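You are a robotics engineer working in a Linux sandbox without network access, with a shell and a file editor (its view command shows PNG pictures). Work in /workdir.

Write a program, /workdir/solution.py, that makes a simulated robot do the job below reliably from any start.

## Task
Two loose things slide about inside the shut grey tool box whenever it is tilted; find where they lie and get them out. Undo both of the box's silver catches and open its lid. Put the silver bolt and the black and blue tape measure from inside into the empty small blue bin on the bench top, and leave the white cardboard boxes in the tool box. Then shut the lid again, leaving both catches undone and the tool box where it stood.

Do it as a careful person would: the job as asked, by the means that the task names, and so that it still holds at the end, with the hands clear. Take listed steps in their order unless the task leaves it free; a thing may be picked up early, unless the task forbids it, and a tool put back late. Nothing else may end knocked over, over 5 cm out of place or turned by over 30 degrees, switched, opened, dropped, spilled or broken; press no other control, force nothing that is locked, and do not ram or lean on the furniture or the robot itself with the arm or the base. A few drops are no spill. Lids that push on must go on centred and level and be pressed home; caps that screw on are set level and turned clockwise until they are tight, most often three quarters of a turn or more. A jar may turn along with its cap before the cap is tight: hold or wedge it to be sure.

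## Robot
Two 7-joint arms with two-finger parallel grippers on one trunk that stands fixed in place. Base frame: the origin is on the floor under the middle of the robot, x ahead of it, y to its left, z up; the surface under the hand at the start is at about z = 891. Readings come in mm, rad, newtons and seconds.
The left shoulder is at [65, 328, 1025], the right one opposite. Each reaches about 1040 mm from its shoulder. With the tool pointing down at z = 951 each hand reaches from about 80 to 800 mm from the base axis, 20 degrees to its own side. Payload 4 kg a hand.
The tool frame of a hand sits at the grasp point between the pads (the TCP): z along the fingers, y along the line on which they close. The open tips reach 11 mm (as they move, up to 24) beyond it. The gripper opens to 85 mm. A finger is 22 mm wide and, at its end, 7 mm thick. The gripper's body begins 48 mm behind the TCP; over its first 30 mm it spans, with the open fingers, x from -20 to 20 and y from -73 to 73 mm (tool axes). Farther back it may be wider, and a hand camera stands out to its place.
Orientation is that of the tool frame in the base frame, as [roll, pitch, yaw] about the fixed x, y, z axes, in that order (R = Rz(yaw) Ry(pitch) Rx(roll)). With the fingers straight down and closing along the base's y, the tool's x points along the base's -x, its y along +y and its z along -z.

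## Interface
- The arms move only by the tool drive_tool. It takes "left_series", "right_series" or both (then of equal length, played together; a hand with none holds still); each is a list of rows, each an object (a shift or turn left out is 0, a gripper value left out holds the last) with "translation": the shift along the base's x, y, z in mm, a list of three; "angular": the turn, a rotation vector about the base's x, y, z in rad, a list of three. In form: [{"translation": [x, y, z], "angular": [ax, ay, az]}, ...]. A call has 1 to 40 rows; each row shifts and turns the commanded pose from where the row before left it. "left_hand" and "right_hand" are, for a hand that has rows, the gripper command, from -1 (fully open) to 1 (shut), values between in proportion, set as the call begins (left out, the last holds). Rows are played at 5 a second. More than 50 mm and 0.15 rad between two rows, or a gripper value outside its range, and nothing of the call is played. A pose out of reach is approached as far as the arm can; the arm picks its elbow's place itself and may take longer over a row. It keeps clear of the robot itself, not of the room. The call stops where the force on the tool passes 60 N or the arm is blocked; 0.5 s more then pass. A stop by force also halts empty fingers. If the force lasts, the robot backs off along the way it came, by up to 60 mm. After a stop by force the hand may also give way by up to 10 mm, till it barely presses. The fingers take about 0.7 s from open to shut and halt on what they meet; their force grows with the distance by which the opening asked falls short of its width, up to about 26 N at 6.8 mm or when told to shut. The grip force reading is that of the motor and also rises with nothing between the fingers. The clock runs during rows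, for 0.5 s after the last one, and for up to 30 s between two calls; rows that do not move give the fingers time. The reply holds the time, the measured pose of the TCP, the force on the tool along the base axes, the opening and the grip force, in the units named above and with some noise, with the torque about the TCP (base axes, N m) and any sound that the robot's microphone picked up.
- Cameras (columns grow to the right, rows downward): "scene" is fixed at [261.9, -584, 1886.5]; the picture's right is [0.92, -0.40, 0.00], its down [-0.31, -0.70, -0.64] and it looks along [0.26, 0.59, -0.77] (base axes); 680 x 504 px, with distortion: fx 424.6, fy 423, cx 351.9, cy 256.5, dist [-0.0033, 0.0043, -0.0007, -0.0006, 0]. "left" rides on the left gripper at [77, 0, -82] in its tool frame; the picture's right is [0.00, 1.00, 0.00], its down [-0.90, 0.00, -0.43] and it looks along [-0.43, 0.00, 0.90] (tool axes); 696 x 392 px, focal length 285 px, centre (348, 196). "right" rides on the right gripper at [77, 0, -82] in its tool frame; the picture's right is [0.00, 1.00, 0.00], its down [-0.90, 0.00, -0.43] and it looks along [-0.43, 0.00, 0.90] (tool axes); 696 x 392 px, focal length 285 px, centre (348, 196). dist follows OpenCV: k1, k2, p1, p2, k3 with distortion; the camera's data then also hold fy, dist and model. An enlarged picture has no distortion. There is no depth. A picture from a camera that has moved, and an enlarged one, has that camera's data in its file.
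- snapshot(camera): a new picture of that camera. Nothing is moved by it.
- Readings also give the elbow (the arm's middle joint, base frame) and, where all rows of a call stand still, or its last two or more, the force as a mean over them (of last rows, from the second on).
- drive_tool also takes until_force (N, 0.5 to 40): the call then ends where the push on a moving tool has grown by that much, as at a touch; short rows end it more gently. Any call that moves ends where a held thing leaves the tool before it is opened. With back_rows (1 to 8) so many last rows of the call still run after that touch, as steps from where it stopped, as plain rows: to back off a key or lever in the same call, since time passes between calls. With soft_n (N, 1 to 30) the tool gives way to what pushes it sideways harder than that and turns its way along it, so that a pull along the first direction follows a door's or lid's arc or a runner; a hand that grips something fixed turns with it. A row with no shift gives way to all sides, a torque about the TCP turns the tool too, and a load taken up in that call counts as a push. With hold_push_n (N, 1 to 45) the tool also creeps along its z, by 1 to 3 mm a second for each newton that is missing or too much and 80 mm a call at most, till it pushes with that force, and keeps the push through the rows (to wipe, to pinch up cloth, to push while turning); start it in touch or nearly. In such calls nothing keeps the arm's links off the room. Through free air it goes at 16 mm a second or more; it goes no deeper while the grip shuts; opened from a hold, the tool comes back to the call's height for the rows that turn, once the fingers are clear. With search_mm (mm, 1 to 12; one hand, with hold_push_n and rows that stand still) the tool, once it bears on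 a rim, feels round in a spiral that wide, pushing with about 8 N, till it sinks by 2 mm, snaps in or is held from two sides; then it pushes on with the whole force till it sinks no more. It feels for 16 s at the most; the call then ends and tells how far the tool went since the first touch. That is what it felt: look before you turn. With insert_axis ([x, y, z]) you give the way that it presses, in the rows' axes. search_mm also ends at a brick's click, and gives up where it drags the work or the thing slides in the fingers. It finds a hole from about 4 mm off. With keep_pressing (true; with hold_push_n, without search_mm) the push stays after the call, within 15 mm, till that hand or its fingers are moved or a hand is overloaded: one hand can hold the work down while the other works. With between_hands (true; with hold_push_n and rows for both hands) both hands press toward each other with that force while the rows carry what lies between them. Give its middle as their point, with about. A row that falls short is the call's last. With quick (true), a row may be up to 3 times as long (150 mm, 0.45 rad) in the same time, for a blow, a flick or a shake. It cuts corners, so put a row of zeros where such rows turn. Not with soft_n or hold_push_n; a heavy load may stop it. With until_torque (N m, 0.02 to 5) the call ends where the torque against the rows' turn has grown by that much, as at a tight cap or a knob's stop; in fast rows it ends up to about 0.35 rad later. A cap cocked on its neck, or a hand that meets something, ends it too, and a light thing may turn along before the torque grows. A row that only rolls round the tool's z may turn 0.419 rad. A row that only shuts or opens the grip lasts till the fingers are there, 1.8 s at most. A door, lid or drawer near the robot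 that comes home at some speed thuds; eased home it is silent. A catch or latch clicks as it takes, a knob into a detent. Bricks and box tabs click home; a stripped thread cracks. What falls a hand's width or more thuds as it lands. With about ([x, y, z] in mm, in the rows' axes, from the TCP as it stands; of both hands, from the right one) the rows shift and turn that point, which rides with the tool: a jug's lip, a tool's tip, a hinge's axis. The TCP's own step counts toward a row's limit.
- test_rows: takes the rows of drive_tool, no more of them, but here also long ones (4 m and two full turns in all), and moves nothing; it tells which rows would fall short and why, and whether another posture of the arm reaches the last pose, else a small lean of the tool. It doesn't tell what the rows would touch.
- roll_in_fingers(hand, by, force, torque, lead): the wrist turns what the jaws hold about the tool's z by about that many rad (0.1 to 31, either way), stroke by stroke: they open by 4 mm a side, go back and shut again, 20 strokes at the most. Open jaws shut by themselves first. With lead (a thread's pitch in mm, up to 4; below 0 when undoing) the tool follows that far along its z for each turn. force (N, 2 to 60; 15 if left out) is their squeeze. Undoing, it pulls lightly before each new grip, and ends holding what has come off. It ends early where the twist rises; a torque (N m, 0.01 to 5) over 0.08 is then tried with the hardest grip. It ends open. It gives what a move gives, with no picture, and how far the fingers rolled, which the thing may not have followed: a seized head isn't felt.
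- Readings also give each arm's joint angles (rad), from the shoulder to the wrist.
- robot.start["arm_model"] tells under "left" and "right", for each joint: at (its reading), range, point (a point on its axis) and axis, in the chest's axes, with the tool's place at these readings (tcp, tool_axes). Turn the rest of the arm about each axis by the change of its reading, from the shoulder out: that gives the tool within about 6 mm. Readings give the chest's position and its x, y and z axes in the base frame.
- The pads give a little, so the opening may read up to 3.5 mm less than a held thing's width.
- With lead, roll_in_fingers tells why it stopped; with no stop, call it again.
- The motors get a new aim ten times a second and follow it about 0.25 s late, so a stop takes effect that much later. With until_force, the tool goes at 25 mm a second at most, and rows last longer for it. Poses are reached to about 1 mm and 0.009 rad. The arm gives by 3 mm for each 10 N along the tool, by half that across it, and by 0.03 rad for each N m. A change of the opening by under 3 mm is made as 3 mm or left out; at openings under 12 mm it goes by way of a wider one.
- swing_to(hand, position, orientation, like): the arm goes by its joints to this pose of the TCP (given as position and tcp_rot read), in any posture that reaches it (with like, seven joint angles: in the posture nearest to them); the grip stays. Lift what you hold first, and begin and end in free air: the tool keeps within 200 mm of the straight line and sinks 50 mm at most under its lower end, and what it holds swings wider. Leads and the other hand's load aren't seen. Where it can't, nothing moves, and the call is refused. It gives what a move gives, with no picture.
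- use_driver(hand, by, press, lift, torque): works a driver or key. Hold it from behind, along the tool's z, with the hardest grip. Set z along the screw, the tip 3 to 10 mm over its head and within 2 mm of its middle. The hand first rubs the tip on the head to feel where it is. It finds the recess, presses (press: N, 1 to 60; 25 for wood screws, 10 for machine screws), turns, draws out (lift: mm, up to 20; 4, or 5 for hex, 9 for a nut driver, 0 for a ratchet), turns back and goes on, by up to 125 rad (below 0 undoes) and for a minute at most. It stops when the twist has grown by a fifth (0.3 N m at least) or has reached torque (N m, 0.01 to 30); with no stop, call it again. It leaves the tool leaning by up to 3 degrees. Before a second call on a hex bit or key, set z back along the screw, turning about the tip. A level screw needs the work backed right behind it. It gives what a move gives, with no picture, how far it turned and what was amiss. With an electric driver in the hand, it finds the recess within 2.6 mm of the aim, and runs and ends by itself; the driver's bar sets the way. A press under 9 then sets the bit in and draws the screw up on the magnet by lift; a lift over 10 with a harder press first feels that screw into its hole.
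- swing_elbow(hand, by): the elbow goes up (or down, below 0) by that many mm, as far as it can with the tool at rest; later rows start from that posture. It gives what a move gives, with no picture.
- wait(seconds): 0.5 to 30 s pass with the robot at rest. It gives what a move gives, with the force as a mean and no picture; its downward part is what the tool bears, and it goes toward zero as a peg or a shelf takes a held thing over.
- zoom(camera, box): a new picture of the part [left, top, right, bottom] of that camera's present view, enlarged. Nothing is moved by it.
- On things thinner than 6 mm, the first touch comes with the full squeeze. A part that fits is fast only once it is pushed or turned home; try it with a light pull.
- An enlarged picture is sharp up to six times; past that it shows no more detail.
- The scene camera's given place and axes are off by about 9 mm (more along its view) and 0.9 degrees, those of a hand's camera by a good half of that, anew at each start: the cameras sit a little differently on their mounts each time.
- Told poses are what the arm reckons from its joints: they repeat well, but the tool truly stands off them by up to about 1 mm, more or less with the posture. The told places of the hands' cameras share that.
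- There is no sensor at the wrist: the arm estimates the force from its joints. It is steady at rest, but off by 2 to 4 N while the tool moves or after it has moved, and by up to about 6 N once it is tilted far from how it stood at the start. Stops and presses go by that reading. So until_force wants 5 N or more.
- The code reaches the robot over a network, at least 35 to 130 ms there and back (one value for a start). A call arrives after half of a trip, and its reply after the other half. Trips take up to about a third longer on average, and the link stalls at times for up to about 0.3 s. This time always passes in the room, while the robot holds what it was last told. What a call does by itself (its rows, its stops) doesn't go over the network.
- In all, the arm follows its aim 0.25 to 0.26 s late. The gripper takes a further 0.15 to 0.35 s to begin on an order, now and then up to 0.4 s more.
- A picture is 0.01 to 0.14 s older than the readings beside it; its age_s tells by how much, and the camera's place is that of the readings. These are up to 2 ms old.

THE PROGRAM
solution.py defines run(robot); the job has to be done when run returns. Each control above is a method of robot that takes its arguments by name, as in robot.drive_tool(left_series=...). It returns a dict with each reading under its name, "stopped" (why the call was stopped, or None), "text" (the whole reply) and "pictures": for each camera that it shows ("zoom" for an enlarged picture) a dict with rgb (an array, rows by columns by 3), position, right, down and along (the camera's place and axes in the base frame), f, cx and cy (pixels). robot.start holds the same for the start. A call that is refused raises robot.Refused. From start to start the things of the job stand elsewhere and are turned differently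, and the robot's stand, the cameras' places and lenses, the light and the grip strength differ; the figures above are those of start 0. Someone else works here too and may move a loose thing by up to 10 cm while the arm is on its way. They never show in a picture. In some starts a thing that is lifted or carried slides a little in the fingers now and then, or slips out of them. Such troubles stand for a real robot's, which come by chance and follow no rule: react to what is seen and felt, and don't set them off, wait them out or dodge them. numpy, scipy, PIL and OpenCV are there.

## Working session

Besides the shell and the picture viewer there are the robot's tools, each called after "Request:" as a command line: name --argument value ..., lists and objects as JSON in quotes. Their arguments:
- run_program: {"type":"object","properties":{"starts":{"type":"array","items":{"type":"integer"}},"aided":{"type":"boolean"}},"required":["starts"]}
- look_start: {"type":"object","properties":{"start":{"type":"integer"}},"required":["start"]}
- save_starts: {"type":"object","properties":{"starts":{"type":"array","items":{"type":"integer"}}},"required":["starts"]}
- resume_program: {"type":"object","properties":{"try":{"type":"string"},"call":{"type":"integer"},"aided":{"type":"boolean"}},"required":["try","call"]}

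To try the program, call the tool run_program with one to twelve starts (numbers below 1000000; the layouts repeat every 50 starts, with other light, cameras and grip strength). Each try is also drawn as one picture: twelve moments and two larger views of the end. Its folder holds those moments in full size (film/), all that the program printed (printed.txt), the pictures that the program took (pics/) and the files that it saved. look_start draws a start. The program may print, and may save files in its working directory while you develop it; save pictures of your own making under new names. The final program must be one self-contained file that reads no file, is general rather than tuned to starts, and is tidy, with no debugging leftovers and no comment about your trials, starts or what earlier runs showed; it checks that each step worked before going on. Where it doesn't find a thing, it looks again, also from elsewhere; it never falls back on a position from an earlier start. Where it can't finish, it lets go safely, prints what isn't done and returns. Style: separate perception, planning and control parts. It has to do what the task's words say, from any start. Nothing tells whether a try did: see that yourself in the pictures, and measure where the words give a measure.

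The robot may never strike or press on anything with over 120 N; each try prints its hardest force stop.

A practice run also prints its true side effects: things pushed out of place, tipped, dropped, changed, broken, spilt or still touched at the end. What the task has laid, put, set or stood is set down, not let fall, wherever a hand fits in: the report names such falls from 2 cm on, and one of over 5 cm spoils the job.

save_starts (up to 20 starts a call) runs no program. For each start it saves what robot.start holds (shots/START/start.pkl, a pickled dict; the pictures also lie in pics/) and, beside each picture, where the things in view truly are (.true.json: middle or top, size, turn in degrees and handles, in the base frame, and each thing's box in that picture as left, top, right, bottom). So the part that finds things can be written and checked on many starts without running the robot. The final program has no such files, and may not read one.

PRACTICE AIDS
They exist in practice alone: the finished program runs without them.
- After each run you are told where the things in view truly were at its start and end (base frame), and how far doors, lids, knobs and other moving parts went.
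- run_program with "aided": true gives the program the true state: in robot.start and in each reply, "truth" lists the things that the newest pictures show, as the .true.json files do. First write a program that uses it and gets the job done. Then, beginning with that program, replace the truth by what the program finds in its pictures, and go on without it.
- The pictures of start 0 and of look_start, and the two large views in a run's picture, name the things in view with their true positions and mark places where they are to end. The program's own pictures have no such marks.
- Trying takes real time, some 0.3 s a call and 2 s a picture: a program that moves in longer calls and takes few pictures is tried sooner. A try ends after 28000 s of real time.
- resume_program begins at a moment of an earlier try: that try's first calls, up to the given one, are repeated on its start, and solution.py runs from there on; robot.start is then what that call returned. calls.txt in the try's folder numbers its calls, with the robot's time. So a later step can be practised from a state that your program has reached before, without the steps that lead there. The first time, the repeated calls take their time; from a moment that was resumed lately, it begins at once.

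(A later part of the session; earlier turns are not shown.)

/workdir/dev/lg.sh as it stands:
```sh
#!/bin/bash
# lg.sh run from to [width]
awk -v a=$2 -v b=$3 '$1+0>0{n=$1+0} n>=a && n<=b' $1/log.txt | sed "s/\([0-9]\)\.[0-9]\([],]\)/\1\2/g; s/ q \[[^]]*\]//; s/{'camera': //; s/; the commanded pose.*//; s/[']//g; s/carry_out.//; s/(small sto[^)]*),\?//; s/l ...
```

```bash
cd /workdir && dev/lg.sh runs/023_start547 76 135 170 | grep -v "^track\|^tape\|unwind\|inspect_box/TRAVEL\|swing\|raise_el" | sed 's/, *(tape meas[^)]*)//' | head -70
```

```text
76 move/pick_up/set_gap l t 143.5 [602, 148, 922] F [-0, 0, 0] gap 9.6 22.7 
77 move/pick_up/follow l t 147.7 [410, 149, 1130] F [1, -0, -1] gap 9.6 23.3 
79 move/set_down/hover/TRAVEL l t 149.4 [425, 16, 1130] F [1, 0, 0] gap 0.0 18.4 [heard: thud, stopped in row 6 (left hand): the held thing left the tool
80 let_go/release/set_gap l t 150.6 [425, 16, 1130] F [1, -0, -0] gap 26.1 0.0 
82 is_in_bin/find/look_for/TRAVEL l t 152.4 [426, 71, 1128] F [2, -0, -0] gap 26.1 0.0 
83 is_in_bin/find/look_for/TRAVEL l t 155.1 [425, 71, 1081] F [1, -0, 0] gap 26.1 0.2 
84 is_in_bin/find/look_for/PIC left} [(bolt, [426, -17, 919], 177, 94)]
bolt 0.52 [416.  -6. 891.]
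86 is_in_bin/find/look_for/TRAVEL l t 157.2 [470, 63, 1128] F [0, 0, -1] gap 26.1 0.1 
87 is_in_bin/find/look_for/TRAVEL l t 160.2 [470, 63, 1072] F [-0, 0, 0] gap 26.1 0.0 
88 is_in_bin/find/look_for/PIC left} [(bolt, [426, -17, 919], 177, 94), ]
bolt 0.49 [401. -98. 891.]
90 is_in_bin/find/look_for/TRAVEL l t 162.3 [459, 55, 1128] F [2, -1, -0] gap 26.1 0.0 
91 is_in_bin/find/look_for/TRAVEL l t 165.3 [459, 55, 1072] F [2, 0, 1] gap 26.1 0.0 
92 is_in_bin/find/look_for/PIC left} [(bolt, [426, -17, 919], 177, 94), ]
bolt 0.44 [413. -19. 891.]
94 is_in_bin/find/look_for/TRAVEL l t 168.0 [535, 123, 1127] F [0, -0, -0] gap 26.1 0.1 
95 is_in_bin/find/look_for/TRAVEL l t 170.9 [534, 123, 1072] F [1, -0, -0] gap 26.1 0.0 
96 is_in_bin/find/look_for/PIC left} [(bolt, [426, -17, 919], 177, 94)]
bolt 0.76 [420. -19. 895.]
101 move/look_for/TRAVEL r t 200.6 [441, -2, 1114] F [0, -1, 0] gap 85.1 0.0 
102 move/look_for/TRAVEL r t 202.5 [440, -2, 1085] F [2, -2, 1] gap 85.1 0.0 
103 move/look_for/PIC right} [(bolt, [426, -17, 919], 177, 94)]
bolt 0.61 [415.  -8. 891.]
104 is_in_bin/find/look_for/PIC right} [(bolt, [426, -17, 919], 177, 94)]
bolt 0.6 [415.  -8. 891.]
106 is_in_bin/find/look_for/TRAVEL r t 205.2 [476, -6, 1114] F [-0, -0, -0] gap 85.1 0.1 
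107 is_in_bin/find/look_for/TRAVEL r t 207.3 [477, -6, 1079] F [0, -2, -0] gap 85.1 0.1 
108 is_in_bin/find/look_for/PIC right} [(bolt, [426, -17, 919], 177, 94)]
bolt 0.54 [421. -29. 891.]
110 is_in_bin/find/look_for/TRAVEL r t 210.3 [468, -167, 1115] F [1, -1, 0] gap 85.1 0.0 
111 is_in_bin/find/look_for/TRAVEL r t 212.7 [468, -167, 1072] F [2, -1, 0] gap 85.1 0.1 
112 is_in_bin/find/look_for/PIC right} [(bolt, [426, -17, 919], 177, 94)]
bolt 0.45 [ 406. -162.  895.]
114 is_in_bin/find/look_for/TRAVEL r t 215.7 [466, -14, 1114] F [0, -1, -0] gap 85.1 0.1 
115 is_in_bin/find/look_for/TRAVEL r t 217.8 [466, -14, 1080] F [0, -1, 0] gap 85.1 0.1 
116 is_in_bin/find/look_for/PIC right} [(bolt, [426, -17, 919], 177, 94)]
bolt 0.54 [423. -30. 891.]
118 is_in_bin/find/look_for/TRAVEL r t 220.8 [597, -72, 1114] F [-0, 0, -0] gap 85.1 0.0 
119 is_in_bin/find/look_for/TRAVEL r t 223.0 [597, -72, 1079] F [0, -0, 0] gap 85.1 0.1 
120 is_in_bin/find/look_for/PIC right} [(bolt, [426, -17, 919], 177, 94)]
bolt 0.34 [ 446. -186.  891.]
122 is_in_bin/find/look_for/TRAVEL r t 225.5 [561, 19, 1115] F [2, -1, 0] gap 85.1 0.1 
123 is_in_bin/find/look_for/TRAVEL r t 228.0 [561, 20, 1073] F [0, -1, 1] gap 85.1 0.1 
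124 is_in_bin/find/look_for/PIC right} [(bolt, [426, -17, 919], 177, 94)]
bolt 0.76 [420. -18. 895.]
126 move/look_for/TRAVEL r t 242.3 [488, -1, 1115] F [2, -1, -0] gap 85.1 0.0 
127 move/look_for/TRAVEL r t 244.3 [488, -1, 1085] F [1, -2, 0] gap 85.1 0.0 
128 move/look_for/PIC right} [(bolt, [426, -17, 919], 177, 94)]
bolt 0.56 [418. -24. 891.]
129 is_in_bin/find/look_for/PIC right} [(bolt, [426, -17, 919], 177, 94)]
bolt 0.58 [418. -24. 891.]
131 is_in_bin/find/look_for/TRAVEL r t 246.9 [477, -6, 1114] F [1, -0, -0] gap 85.1 0.0 
132 is_in_bin/find/look_for/TRAVEL r t 249.1 [477, -6, 1080] F [0, -0, 0] gap 85.1 0.1 
133 is_in_bin/find/look_for/PIC right} [(bolt, [426, -17, 919], 177, 94)]
bolt 0.54 [420. -29. 891.]
135 is_in_bin/find/look_for/TRAVEL r t 251.2 [466, -14, 1114] F [1, -0, -0] gap 85.1 0.0 
```

```bash
cd /workdir && cat src/a_geometry.py src/c_planning.py
```

```text
"""Empty the bolt and the tape measure from the tool box into the small blue bin.

The file has four parts: geometry (frames and the shapes of the things), perception (pictures
to poses), planning (poses to paths) and control (paths to calls of the robot, and the job).
Lengths are in mm and angles in degrees, unless a name says otherwise. Poses are 4 x 4 matrices.
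"""
import itertools
from contextlib import suppress
from dataclasses import dataclass, field, replace
from functools import partial
from typing import Callable

import cv2
import numpy as np
from scipy import optimize
from scipy.spatial.transform import Rotation


# ======================================================================================
# Geometry
# ======================================================================================

X, Y, Z = np.eye(3)


def shift(x=0.0, y=0.0, z=0.0):
    pose = np.eye(4)
    pose[:3, 3] = x, y, z
    return pose


def spin(rotation_vector):
    pose = np.eye(4)
    pose[:3, :3] = cv2.Rodrigues(np.asarray(rotation_vector, float))[0]
    return pose


def turn(axis, angle):
    return spin(axis * np.radians(angle))


def planar(x, y, heading, z=0.0):
    return shift(x, y, z) @ turn(Z, heading)


def about(point, rotation):
    """The given rotation, made about a point."""
    return shift(*point) @ rotation @ shift(*-np.asarray(point))


def inverse(pose):
    return np.linalg.inv(pose)


def apply(pose, points):
    return np.asarray(points, float) @ pose[:3, :3].T + pose[:3, 3]


def place_of(pose):
    return pose[:3, 3]


def heading_of(pose):
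    return np.degrees(np.arctan2(pose[1, 0], pose[0, 0]))


def unit(vector):
    return vector / np.linalg.norm(vector, axis=-1, keepdims=True)


def step_between(a, b):
    """The shift and the rotation vector (rad), in base axes, that lead from pose a to pose b."""
    return place_of(b) - place_of(a), Rotation.from_matrix(b[:3, :3] @ a[:3, :3].T).as_rotvec()


def apart(a, b):
    """The distance and the angle between two poses."""
    move, rotation = step_between(a, b)
    return np.linalg.norm(move), np.degrees(np.linalg.norm(rotation))


def is_near(a, b, distance, angle):
    return np.all(np.less(apart(a, b), (distance, angle)))


def subdivide(poses, step, angle):
    """The poses after the first one, with enough poses in between to keep the steps small."""
    path = []
    for a, b in zip(poses, poses[1:]):
        move, rotation = step_between(a, b)
        count = int(np.ceil(max(1.0, *np.divide(apart(a, b), (step, angle))) - 1e-6))
        for part in np.arange(1, count + 1) / count:
            path.append(shift(*move * part) @ about(place_of(a), spin(rotation * part)) @ a)
    return path


@dataclass
class Block:
    """A cuboid: the pose of its middle and its half sizes."""
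    pose: np.ndarray
    half: np.ndarray

    @classmethod
    def spanning(cls, frame, xs, ys, zs):
        spans = np.array([xs, ys, zs], float)
        return cls(frame @ shift(*spans.mean(axis=1)), np.ptp(spans, axis=1) / 2)

    def corners(self):
        return apply(self.pose, self.half * list(itertools.product((-1, 1), repeat=3)))

    def spheres(self):
        """The lower half of the block as spheres: their centres and their radii."""
        grid = np.array(list(itertools.product((-1, -0.5, 0, 0.5, 1), (-1, 0, 1), (-1, 0))))
        return apply(self.pose, grid * (self.half - 6)), np.full(len(grid), 6.0)

    def distance(self, points):
        """Signed distance of the points from the surface."""
        excess = np.abs((points - place_of(self.pose)) @ self.pose[:3, :3]) - self.half
        outside = np.linalg.norm(np.maximum(excess, 0), axis=-1)
        return outside + np.minimum(excess.max(axis=-1), 0)

    def hides(self, eye, points, margin):
        """Whether the block, grown by the margin, lies between the eye and each of the points."""
        enters, leaves = 0.0, 1.0
        for axis, half in zip(self.pose[:3, :3].T, self.half + margin):
            start, slope = (eye - place_of(self.pose)) @ axis, points @ axis - eye @ axis + 1e-9
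            middle, reach = -start / slope, half / np.abs(slope)
            enters, leaves = np.maximum(enters, middle - reach), np.minimum(leaves, middle + reach)
        return enters < leaves


BENCH_TOP = 891.0


@dataclass
class ToolBox:
    """The tool box. Its frame is under its middle, on the bench: x to the hinge, y to the left."""
    frame: np.ndarray
    lid_angle: float = 0.0

    DEPTH, WIDTH = 105.0, 200.0          # half sizes
    FLOOR, RIM, TOP = 4.0, 124.0, 174.0
    WALL = 3.0
    HINGE = (107.0, 0.0, 124.0)
    HANDLE = ((-9.0, 9.0), (-71.0, 71.0), (194.0, 208.0))
    TAB_WIDTH, TAB_GRIP = 70.0, (-119.0, 0.0, 132.0)
    AJAR, LID_OPEN, LID_STOP = 8.0, 99.0, 105.0
    CATCH_SIDES = {"left": 110.0, "right": -110.0}
    CATCH_WIDTH, CATCH_PIVOT, CATCH_GRIP = 36.0, (-106.0, 0.0, 94.0), (-118.5, 0.0, 140.0)
    CATCH_PLATE = ((-120.0, -117.0), (-18.0, 18.0), (89.0, 147.0))
    CATCH_OPEN = 78.0
    APRON = 185.0                        # how far the work place reaches in front of the box

    def lid_frame(self, angle):
        """The frame of the box, as the lid has carried it along."""
        return self.frame @ about(self.HINGE, turn(Y, angle))

    def catch_frame(self, side, angle):
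        swing = about(self.CATCH_PIVOT, turn(Y, -angle))
        return self.frame @ shift(y=self.CATCH_SIDES[side]) @ swing

    def walls(self):
        depth, width, height = self.DEPTH, self.WIDTH, (0, self.RIM)
        return [Block.spanning(self.frame, *spans, height) for s in (-1, 1) for spans in (
            ((s * depth, s * (depth - self.WALL)), (-width, width)),
            ((-depth, depth), (s * width, s * (width - self.WALL))))]

    def lid(self):
        frame = self.lid_frame(self.lid_angle)
        outline = (-self.DEPTH, self.DEPTH), (-self.WIDTH, self.WIDTH)
        return [Block.spanning(frame, *outline, (self.RIM, self.TOP)),
                Block.spanning(frame, *self.HANDLE)]

    def blocks(self):
        """The room that the box takes, with all the room in which its catches swing."""
        catches = [Block.spanning(self.catch_frame(side, 0), (-160, -105), (-18, 18), (80, 145))
                   for side in self.CATCH_SIDES]
        return self.walls() + self.lid() + catches

    def floor(self):
        return self.frame @ shift(z=self.FLOOR), self.DEPTH - 10, self.WIDTH - 10

    def off_limits(self):
        """A slab that covers all that is in front of the work place."""
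        return Block.spanning(self.frame, (-1000, -self.DEPTH - self.APRON), (-1500, 1500), (0, 10))

    def holds(self, point):
        x, y, _ = np.abs(apply(inverse(self.frame), point))
        return x < self.DEPTH and y < self.WIDTH


@dataclass
class Bin:
    """The small blue bin. Its frame is under its middle, on the bench, with y along it."""
    frame: np.ndarray

    DEPTH, WIDTH = 100.0, 150.0          # half sizes of the rim
    HEIGHT, FLOOR = 150.0, 4.0
    LIP, COLLAR, TAPER = 13.0, 40.0, 4.8

    def blocks(self):
        """The four sloping walls, and the collar that stands out from each of them."""
        blocks = []
        for heading in (0, 90, 180, 270):
            out, along = (self.WIDTH, self.DEPTH) if heading % 180 else (self.DEPTH, self.WIDTH)
            frame = self.frame @ turn(Z, heading) @ shift(out, 0, self.HEIGHT) @ turn(Y, self.TAPER)
            wall = along - 1.5 * self.LIP
            blocks += [Block.spanning(frame, (-self.LIP, 0), (-along, along), (-self.COLLAR, 0)),
                       Block.spanning(frame, (-self.LIP, 4 - self.LIP), (-wall, wall), (-self.HEIGHT, 0))]
        return blocks

    def holds(self, point):
        x, y, z = np.abs(apply(inverse(self.frame), point))
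        inset = self.LIP + max(0.0, self.HEIGHT - z) * np.tan(np.radians(self.TAPER))
        return x < self.DEPTH - inset and y < self.WIDTH - inset


class Crate(Bin):
    """The large blue bin, which is only in the way."""

    DEPTH, WIDTH, HEIGHT = 200.0, 300.0, 320.0
    LIP, COLLAR = 20.0, 60.0


BOLT, TAPE = "bolt", "tape measure"
BOLT_HALF = np.array([29.0, 9.5, 8.5])
BOLT_SHANK, BOLT_HEAD = 10.0, -25.0          # the shank's width, and where the head is along it
TAPE_UPRIGHT = np.array([36.0, 16.0, 33.5])
TAPE_FLAT = np.array([36.0, 33.5, 16.0])
CARTON_HALF = np.array([36.0, 56.0, 26.0])


@dataclass
class World:
    """What is known of the work place. Loose things are blocks, kept under their names.
    Misses are the poses in which a hand has tried in vain to get hold of them."""
    box: ToolBox = None
    bin: Bin = None
    crate: Crate = None
    catches: dict = field(default_factory=dict)
    cartons: list = field(default_factory=list)
    things: dict = field(default_factory=dict)
    misses: list = field(default_factory=list)

    def fixtures(self):
        return [block for part in (self.box, self.bin, self.crate) if part for block in part.blocks()]

    def obstacles(self, but=None):
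        return self.fixtures() + self.cartons + [b for name, b in self.things.items() if name != but]

    def ground(self, point):
        """The height of the surface under the point."""
        for vessel in (self.box, self.bin):
            if vessel and vessel.holds(point):
                return BENCH_TOP + vessel.FLOOR
        return BENCH_TOP

    def is_untried(self, pose):
        return not any(is_near(pose, miss, 15, 25) for miss in self.misses)

    def area_around(self, point, half):
        return shift(point[0], point[1], self.ground(point)), half, half

    def move_vessel(self, which, found):
        """Takes the box or the bin as it was found; what lay in it has gone along."""
        before = getattr(self, which)
        for block in self.cartons + list(self.things.values()):
            if before.holds(place_of(block.pose)) and apart(before.frame, found.frame)[0] > 8:
                block.pose = found.frame @ inverse(before.frame) @ block.pose
        setattr(self, which, found)


FULL_GAP = 85.0
PAD_HALF_WIDTH = 11.0
CAMERA_PLACE = np.array([77.0, 0.0, -82.0])


def tip_length(gap):
    """How far the finger tips reach beyond the TCP: they swing forward as they shut."""
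    return np.sqrt(57.15 ** 2 - (gap / 2 - 5.5) ** 2) - 32.6


def pointing(heading, pitch, lean=0.0):
    """A tool that points down, its camera toward the heading; pitch lifts the fingers that way."""
    return turn(Z, heading) @ turn(X, lean) @ turn(Y, -pitch) @ turn(X, 180)


def hand_spheres(gap):
    """The hand as spheres in the tool frame: their centres and their radii."""
    g, tip = gap / 2, tip_length(gap)
    knuckle = np.interp(gap, (10, 45, 85), (57, 61, 63)), np.interp(gap, (10, 45, 85), (-66, -73, -88))
    rods = [((0, -22, -70), (0, 22, -70), 20),               # palm
            ((0, 0, -110), (0, 0, -270), 42),                # wrist
            ((0, -15, -310), (0, 15, -310), 50),
            ((80, 0, -98), (72, 0, -104), 21),               # camera
            ((58, -33, -155), (58, 33, -155), 18),
            ((-45, 0, -100), (-45, 0, -106), 21)]            # plug
    for s, t in itertools.product((-1, 1), repeat=2):
        rods += [((7.5 * t, s * (g + 3.5), tip - 3.5), (7.5 * t, s * (g + 3.5), tip - 38), 3.5),
                 ((2.5 * t, s * (g + 3.5), tip - 3.5), (2.5 * t, s * (g + 3.5), tip - 8), 3.5),
                 ((4 * t, s * (g + 8), tip - 13), (4 * t, s * (g + 8), tip - 40), 6.5),
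                 ((10 * t, s * (g + 9), tip - 47), (7 * t, s * (g + 24), tip - 50), 9),
                 ((7 * t, s * (g + 24), tip - 50), (7 * t, s * knuckle[0], knuckle[1]), 8),
                 ((12 * t, s * (g + 8), tip - 47), (12 * t, 13 * s, -78), 8)]
    centres, radii = [], []
    for a, b, radius in rods:
        count = int(np.linalg.norm(np.subtract(a, b)) / (1.4 * radius)) + 2
        centres.append(np.linspace(a, b, count))
        radii += [radius] * count
    return np.concatenate(centres), np.array(radii, float)


def hand_hulls(gap):
    """The hand as convex bodies, each a set of points in the tool frame, with some room to spare."""
    ball = unit(np.array([way for way in itertools.product((-1, 0, 1), repeat=3) if any(way)]))
    return [centre + (radius + 3) * ball for centre, radius in zip(*hand_spheres(gap))]


# ======================================================================================
# Planning
# ======================================================================================

class Reach:
    """What one arm reaches with its elbow up, and with which joint angles (rad)."""

    STRETCH, FOLD = 0.975, 270.0
    WRIST_BEND = (0.12, 1.96)
    WRIST_ROLL = 2.5
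    ACROSS = 1.36                            # the turn toward the other arm that spares the mast
    LINK_ROOM = 72.0                         # kept free around the middle line of each link

    def __init__(self, start, hand):
        model = start["arm_model"][hand]
        points = np.array(model["point"])
        self.shoulder = np.array([*points[0, :2], points[1, 2]]) + start["chest position"]
        self.upper_arm = np.linalg.norm(points[3] - points[1])
        self.forearm = np.linalg.norm(points[5] - points[3])
        self.tool = np.linalg.norm(model["tcp"] - points[5])
        self.sense = -np.sign(model["axis"][0][2])
        self.side = np.sign(self.shoulder[1])

    def stretch(self, pose):
        """The distance from the shoulder to the wrist, as a share of the straight arm."""
        wrist = apply(pose, (0, 0, -self.tool))
        return np.linalg.norm(wrist - self.shoulder) / (self.upper_arm + self.forearm)

    def posture(self, pose):
        a, b = self.upper_arm, self.forearm
        wrist = apply(pose, (0, 0, -self.tool)) - self.shoulder
        span = np.clip(np.linalg.norm(wrist), a - b + 1, a + b - 1)
        azimuth = np.arctan2(wrist[1], wrist[0])
        shoulder = np.arccos(unit(wrist)[2]) - np.arccos((a * a + span * span - b * b) / (2 * a * span))
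        elbow = np.arccos((span * span - a * a - b * b) / (2 * a * b))
        rest = (spin(Z * azimuth) @ spin(Y * (shoulder + elbow)))[:3, :3].T @ pose[:3, :3]
        return np.array([-self.sense * azimuth, shoulder, 0.0, elbow,
                         self.sense * np.arctan2(rest[1, 2], rest[0, 2]),
                         np.arccos(np.clip(rest[2, 2], -1, 1)),
                         self.sense * np.arctan2(-rest[2, 1], rest[2, 0])])

    def strained(self, pose):
        return self.stretch(pose) > self.STRETCH or self.posture(pose)[5] > self.WRIST_BEND[1]

    def reaches(self, pose):
        if not self.FOLD / (self.upper_arm + self.forearm) < self.stretch(pose) <= self.STRETCH:
            return False
        joints = self.posture(pose)
        return (self.WRIST_BEND[0] < joints[5] <= self.WRIST_BEND[1]
                and np.abs(joints[[0, 4, 6]]).max() < self.WRIST_ROLL
                and self.side * self.sense * joints[0] < self.ACROSS)

    def elbow(self, pose):
        swivel, shoulder = self.posture(pose)[:2]
< truncated lines 374-506 >
...] - 5, ToolBox.TOP + 50):
        count -= 1
    return path[:count], path[count:]


def plan_way_out(reach, box, start, spheres, obstacles):
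    """The route straight out over the front of the tool box, or None. Nothing is carried over
    the cardboard boxes, since it would be hard to get at if it fell among them."""
    x = place_of(inverse(box.frame) @ start)[0]
    outside = shift(*-box.frame[:3, 0] * (x + box.DEPTH + 85)) @ start
    return plan_route(reach, start, reach.eased(raised(spheres, outside)), spheres, obstacles)


def in_plain_sight(place, obstacles):
    """A point near the place, from above which nothing that overhangs the place will hide it."""
    def room(offset):
        sight = np.linspace(place, place + offset + 280 * Z, 15)[4:]
        return min(25, *(block.distance(sight).min() for block in obstacles))

    return place + max([0 * X] + [apply(turn(Z, way), 70 * X) for way in range(0, 360, 30)], key=room)


def plan_view(reach, target, distance, heading, pitch, obstacles):
    """A free pose within reach that looks at the target much as asked. Or None."""
    spheres = hand_spheres(FULL_GAP)
    roll = (heading - reach.heading_to(target) + 180) % 360 - 180
    for unroll, farther, tilt in itertools.product((0, 0.3, 0.6, 1), (0, 50, 110), (0, -12, 12, -24)):
        pose = reach.viewpoint(target, distance + farther, heading - unroll * roll, pitch + tilt)
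        if (reach.serves([pose], obstacles) and abs(reach.posture(pose)[6]) < 2.1
                and clearances(spheres, [pose], obstacles).min() > 20):
            return pose
    return None


def pinch_pose(box, point, width, pitch, outward=0.0):
    """The pose in which the ends of the pads hold a part on the front of the box by its sides."""
    tool = pointing(heading_of(box.frame), pitch)
    return shift(*point) @ tool @ shift(-outward, 0, 6.0 - tip_length(width))


def plan_catch(reach, box, side, start):
    """The arc of a hand that pinches a catch above its keeper and folds it down. Or None."""
    angles = np.linspace(start, box.CATCH_OPEN, 17)
    for pitch in (24, 16, 32, 8):
        arc = [pinch_pose(box, apply(box.catch_frame(side, angle), box.CATCH_GRIP),
                          box.CATCH_WIDTH, pitch + angle / 12, outward=5.0) for angle in angles]
        if reaches_arc(reach, arc):
            return arc
    return None


def plan_lid(reach, box, end):
    """The arc of a hand that pinches the tab of the lid, which turns between the pads. Or None."""
    angles = np.linspace(box.lid_angle, end, int(abs(end - box.lid_angle) / 3) + 2)
    for low, high in itertools.product((38, 30, 46), (38, 46, 54, 62)):
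        arc = [pinch_pose(box, apply(box.lid_frame(angle), box.TAB_GRIP), box.TAB_WIDTH,
                          np.interp(angle, (0, box.LID_OPEN), (low, high))) for angle in angles]
        if reaches_arc(reach, arc):
            return arc
    return None


def reaches_arc(reach, arc):
    return all(map(reach.reaches, [backed_off(arc[0])] + arc + [backed_off(arc[-1])]))


@dataclass
class Hold:
    """Where the pads take a thing: turned from its axis, and off its middle along that axis."""
    askew: float
    offset: float
    width: float                             # between the pads, once they have shut
    tips: tuple                              # least and greatest height of the tips over the ground
    cost: float
    limit: float = -np.inf                   # how far back along the axis the pads may come


@dataclass
class Grasp:
    """A way to take a thing: the pose, the one to come from, and the gap to come in with."""
    name: str
    pose: np.ndarray
    above: np.ndarray
    opening: float
    width: float
    load: Block                              # the thing in the tool frame, once it is held
    cost: float


def holds_for(name, thing):
    """Ways to hold the thing, best first. The bolt is light, and turns into line when the pads
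    shut on its shank askew; they keep off its head, on which they would ride up."""
    length, width, height = 2 * thing.half
    if name == TAPE:
        tips = max(3.0, height / 2 - 16), height / 2 - 4
        return [Hold(0, 0, width, tips, 0), Hold(90, 0, length, tips, 25)]
    holds = [Hold(askew, offset, BOLT_SHANK, (1.5, 4.6), (abs(askew) + abs(offset)) / 2, BOLT_HEAD + 8.5)
             for askew in range(-60, 61, 20) for offset in (0, -5, 6, 12)]
    return sorted(holds, key=lambda hold: hold.cost) + [Hold(90, 0, length, (1.5, 4.6), 35)]


def grasps_for(reach, name, thing, hold, obstacles):
    """The grasps with that hold which the arm reaches and which leave room for the hand."""
    ground = place_of(thing.pose)[2] - thing.half[2]
    spot = shift(*apply(thing.pose, (hold.offset, 0, 0))[:2], ground + hold.tips[0] + 5)
    swing = hold.askew if hold.askew < 90 else 0
    lined_up = about(place_of(spot), turn(Z, swing)) @ thing.pose
    shut, tip = hand_spheres(hold.width), tip_length(hold.width)
    corners = [(-PAD_HALF_WIDTH, 0, tip), (PAD_HALF_WIDTH, 0, tip)]
    for spare, flip in itertools.product((32, 16), (0, 180)):
        opening = min(FULL_GAP, hold.width + spare + 0.6 * abs(swing))
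        wide = hand_spheres(opening)
        for pitch, lean in itertools.product(range(-40, 51, 10), range(-20, 21, 10)):
            tool = pointing(heading_of(thing.pose) + hold.askew + flip, pitch, lean)
            pose = spot @ tool @ shift(np.clip(0.3 * pitch, -6, 6), 0, -tip)
            height = min(lowest(part, pose) for part in (shut, wide, (corners, 0))) - ground
            pose = pose @ shift(z=(hold.tips[0] - height) / pose[2, 2])
            if (lowest((corners, 0), pose) > ground + hold.tips[1] or not reach.reaches(pose)
                    or apply(inverse(lined_up) @ pose, corners)[:, 0].min() < hold.limit):
                continue
            above = reach.eased(backed_off(pose, 75))
            way = [above, backed_off(pose, 35), pose]
            room = clearances(wide, way, obstacles).min()
            if room > 2 and clearances(wide, way, [thing]).min() > 0.5 and reach.serves(way, obstacles):
                cost = (hold.cost + abs(pitch) / 5 + abs(lean) + (32 - spare) / 2
                        + 2 * max(0, 10 - room) + 2 * abs(reach.posture(pose)[6]))
                load = Block(inverse(pose) @ lined_up, thing.half)
                yield Grasp(name, pose, above, opening, hold.width, load, cost)


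def plan_grasps(reach, world, name):
    """The best grasps of the thing with that arm."""
    thing, obstacles, grasps = world.things[name], world.obstacles(but=name), []
    for hold in holds_for(name, thing):
        if sum(grasp.cost < hold.cost + 15 for grasp in grasps) < 4:
            grasps += [grasp for grasp in grasps_for(reach, name, thing, hold, obstacles)
                       if world.is_untried(grasp.pose)]
    return sorted(grasps, key=lambda grasp: grasp.cost)[:8]


def plan_lift(reach, grasp, obstacles):
    """Where to lift a thing to: straight up or back along the tool, whichever leaves more room."""
    def room(pose):
        way = subdivide([grasp.pose, pose], 15, 5)
        return min(20, clearances(laden(grasp.width, grasp), way, obstacles).min())

    poses = subdivide([grasp.above, reach.eased(shift(z=70) @ grasp.pose)], 15, 5)
    return max([grasp.above, *filter(reach.reaches, poses)], key=room)


def release_gap(grasp):
    return min(FULL_GAP, grasp.width + 16)


def way_down(reach, pose):
    """From above the rim of the bin to just past the pose, so that what is held is sure to bear."""
    return [reach.eased(shift(z=lift) @ pose) for lift in (168, 135, 105, 75, 45, 15, -3)]


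def plan_set_down(reach, grasp, spots, obstacles):
    """The best pose in which to set the held thing down on one of the spots, or None; and its cost."""
    spheres = laden(release_gap(grasp), grasp)
    best, best_cost = None, np.inf
    for tip, (spot, spot_cost) in itertools.product((0, -8, 8, -16, 16, -24, 24), spots):
        rest = spot @ inverse(grasp.load.pose)
        pose = about(place_of(spot), turn(rest[:3, 1], tip)) @ rest
        pose = shift(z=place_of(spot)[2] - lowest(spheres, pose)) @ pose
        cost = spot_cost + abs(tip) + 100 * max(0, reach.stretch(pose) - 0.92)
        if cost >= best_cost or not reach.reaches(pose):
            continue
        room = clearances(spheres, [pose], obstacles).min()
        cost += 2 * max(0, 16 - room) + 2 * reach.posture(pose)[6] ** 2
        if room > 7 and cost < best_cost:
            way = way_down(reach, pose)
            if reach.serves(way, obstacles) and clearances(spheres, way, obstacles).min() > 7:
                best, best_cost = pose, cost
    return best, best_cost


def spots_in(small_bin):
    """Places on the floor of the bin, with costs that keep the middle free for as long as possible."""
    return [(small_bin.frame @ planar(0, y, heading + askew, small_bin.FLOOR),
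             abs(abs(y) - 45) / 10 + abs(askew) / 10)
            for y in (-45, 45, -60, 60, -30, 30, -15, 15, 0, -75, 75)
            for heading in (90, -90) for askew in (0, -20, 20, 90)]


def spots_between(world):
    """The roomiest places on the bench between the tool box and the bin, with costs. There a
    thing can change hands."""
    corners = np.concatenate([block.corners() for block in world.box.walls() + world.bin.blocks()])
    between = cv2.convexHull(np.float32(corners[:, :2]))
    grid = apply(world.box.frame, list(itertools.product(range(-400, 0, 20), range(-500, 500, 20), [40])))
    points = np.array([point for point in grid if world.ground(point) == BENCH_TOP])
    room = np.min([block.distance(points) for block in world.fixtures()]
                  + [[15 + cv2.pointPolygonTest(between, point[:2], True) for point in points]], axis=0)
    return [(planar(*points[i, :2], heading_of(world.box.frame) + heading, BENCH_TOP), 30 - room[i] / 4)
            for i in np.argsort(-room)[:10] for heading in range(0, 360, 45)]


def places_to_search(world, last):
    """Where to look for a thing: at its last place, then all over the work place, near ones first."""
    places = [apply(world.box.frame, (x, y, 0)) for x, y in (
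        (0, 0), (-65, -130), (-65, 130), (60, -130), (60, 130),
        (-200, -190), (-200, 0), (-200, 190), (-60, -290), (110, -290), (0, 290))]
    places += [apply(world.bin.frame, (x, y, 0)) for x, y in (
        (0, -50), (0, 50), (0, -240), (0, 240), *itertools.product((-160, 160), (-110, 110)))]
    places = [place for place in places if world.box.off_limits().distance(place) > 0]
    return [last] + sorted(places, key=lambda place: np.linalg.norm(place - last))


@dataclass
class Transfer:
    """An arm takes a thing to the bin, or to a spot on the bench from where it can be taken on."""
    reach: Reach
    grasp: Grasp
    to_bin: bool

    @property
    def pose(self):
        return self.grasp.pose


def plan_transfer(reaches, world, name):
    """The best transfer of the thing by one of the arms, rather by the first. Or None."""
    obstacles = world.obstacles(but=name)
    grasps = [(grasp.cost + 8 * rank, grasp, reach) for rank, reach in enumerate(reaches)
              for grasp in plan_grasps(reach, world, name)]
    grasps.sort(key=lambda option: option[0])
    best, best_cost = None, np.inf
    stopover = 45 if world.box.holds(place_of(world.things[name].pose)) else 500
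    for to_bin, spots, detour in ((True, spots_in(world.bin), 0), (False, spots_between(world), stopover)):
        for grasp_cost, grasp, reach in grasps:
            if grasp_cost + detour >= best_cost:
                break
            goal, goal_cost = plan_set_down(reach, grasp, spots, obstacles)
            cost = grasp_cost + goal_cost + detour
            if cost < best_cost and apart(goal, grasp.pose)[0] > 30:
                lifted = plan_lift(reach, grasp, obstacles)
                if plan_route(reach, lifted, goal, laden(grasp.width, grasp), obstacles):
                    best, best_cost = Transfer(reach, grasp, to_bin), cost
    return best


@dataclass
class Drag:
    """Shut fingers press on a thing that lies in a tight place, and slide it into the open."""
    reach: Reach
    pose: np.ndarray
    slide: np.ndarray

    def path(self):
        end = shift(*self.slide) @ self.pose
        return [self.reach.eased(backed_off(self.pose, 75)), self.pose, end,
                self.reach.eased(backed_off(end, 75))]


def slides_for(thing, obstacles):
    """The level shifts that the thing is free to make, by how much room they leave around it."""
    def merit(slide):
        column = place_of(thing.pose) + slide + np.outer((0, 50, 100), Z)
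        room = min(70, *(block.distance(column).min() for block in obstacles))
        return room - np.linalg.norm(slide) / 12

    def is_free(slide):
        way = [shift(*slide * part) for part in np.linspace(0, 1, 25)]
        return np.all(clearances(thing.spheres(), way, obstacles) > least)

    least = np.minimum(0, clearances(thing.spheres(), [shift()], obstacles)) - 2
    slides = [apply(turn(Z, way), length * X) for length in (50, 90, 130) for way in range(0, 360, 10)]
    return sorted(filter(is_free, slides), key=merit, reverse=True)


def touches_for(thing, heading):
    """The poses in which shut fingers touch the top of the thing, the most upright ones first."""
    reach = np.minimum(19, thing.half - 9.5) * (X + Y)
    offsets = sorted({tuple(reach * way) for way in (0 * X, X, -X, Y, -Y)}, key=np.linalg.norm)
    tilts = sorted(itertools.product(range(-40, 41, 10), repeat=2), key=lambda tilt: np.abs(tilt).sum())
    for tilt, offset, roll in itertools.product(tilts, offsets, sorted(range(-180, 180, 30), key=abs)):
        top = apply(thing.pose, thing.half * Z + offset)
        yield shift(*top) @ pointing(heading + roll, *tilt) @ shift(z=-tip_length(0))


def plan_drag(reaches, world, name):
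    """A drag of the thing by one of the arms, rather by the first. Or None."""
    def is_possible(drag):
        if not drag.reach.reaches(drag.pose) or clearances(hand, [drag.pose], obstacles).min() < 2:
            return False
        path = drag.path()
        return (drag.reach.serves(path, obstacles)
                and clearances(hand, path[:1] + subdivide(path, 15, 5), obstacles).min() > 2
                and all(plan_route(drag.reach, drag.reach.perch(0), end, hand, obstacles)
                        for end in (path[0], path[-1])))

    thing, obstacles, hand = world.things[name], world.obstacles(but=name), hand_spheres(0)
    touches = (Drag(reach, pose, 0 * X) for pose in touches_for(thing, heading_of(world.box.frame))
               if world.is_untried(pose) for reach in reaches)
    touches = list(itertools.islice(filter(is_possible, touches), 12))
    slides = slides_for(thing, obstacles + [world.box.off_limits()])[:40]
    return next(filter(is_possible, (replace(touch, slide=slide) for slide in slides
                                     for touch in touches)), None)
```

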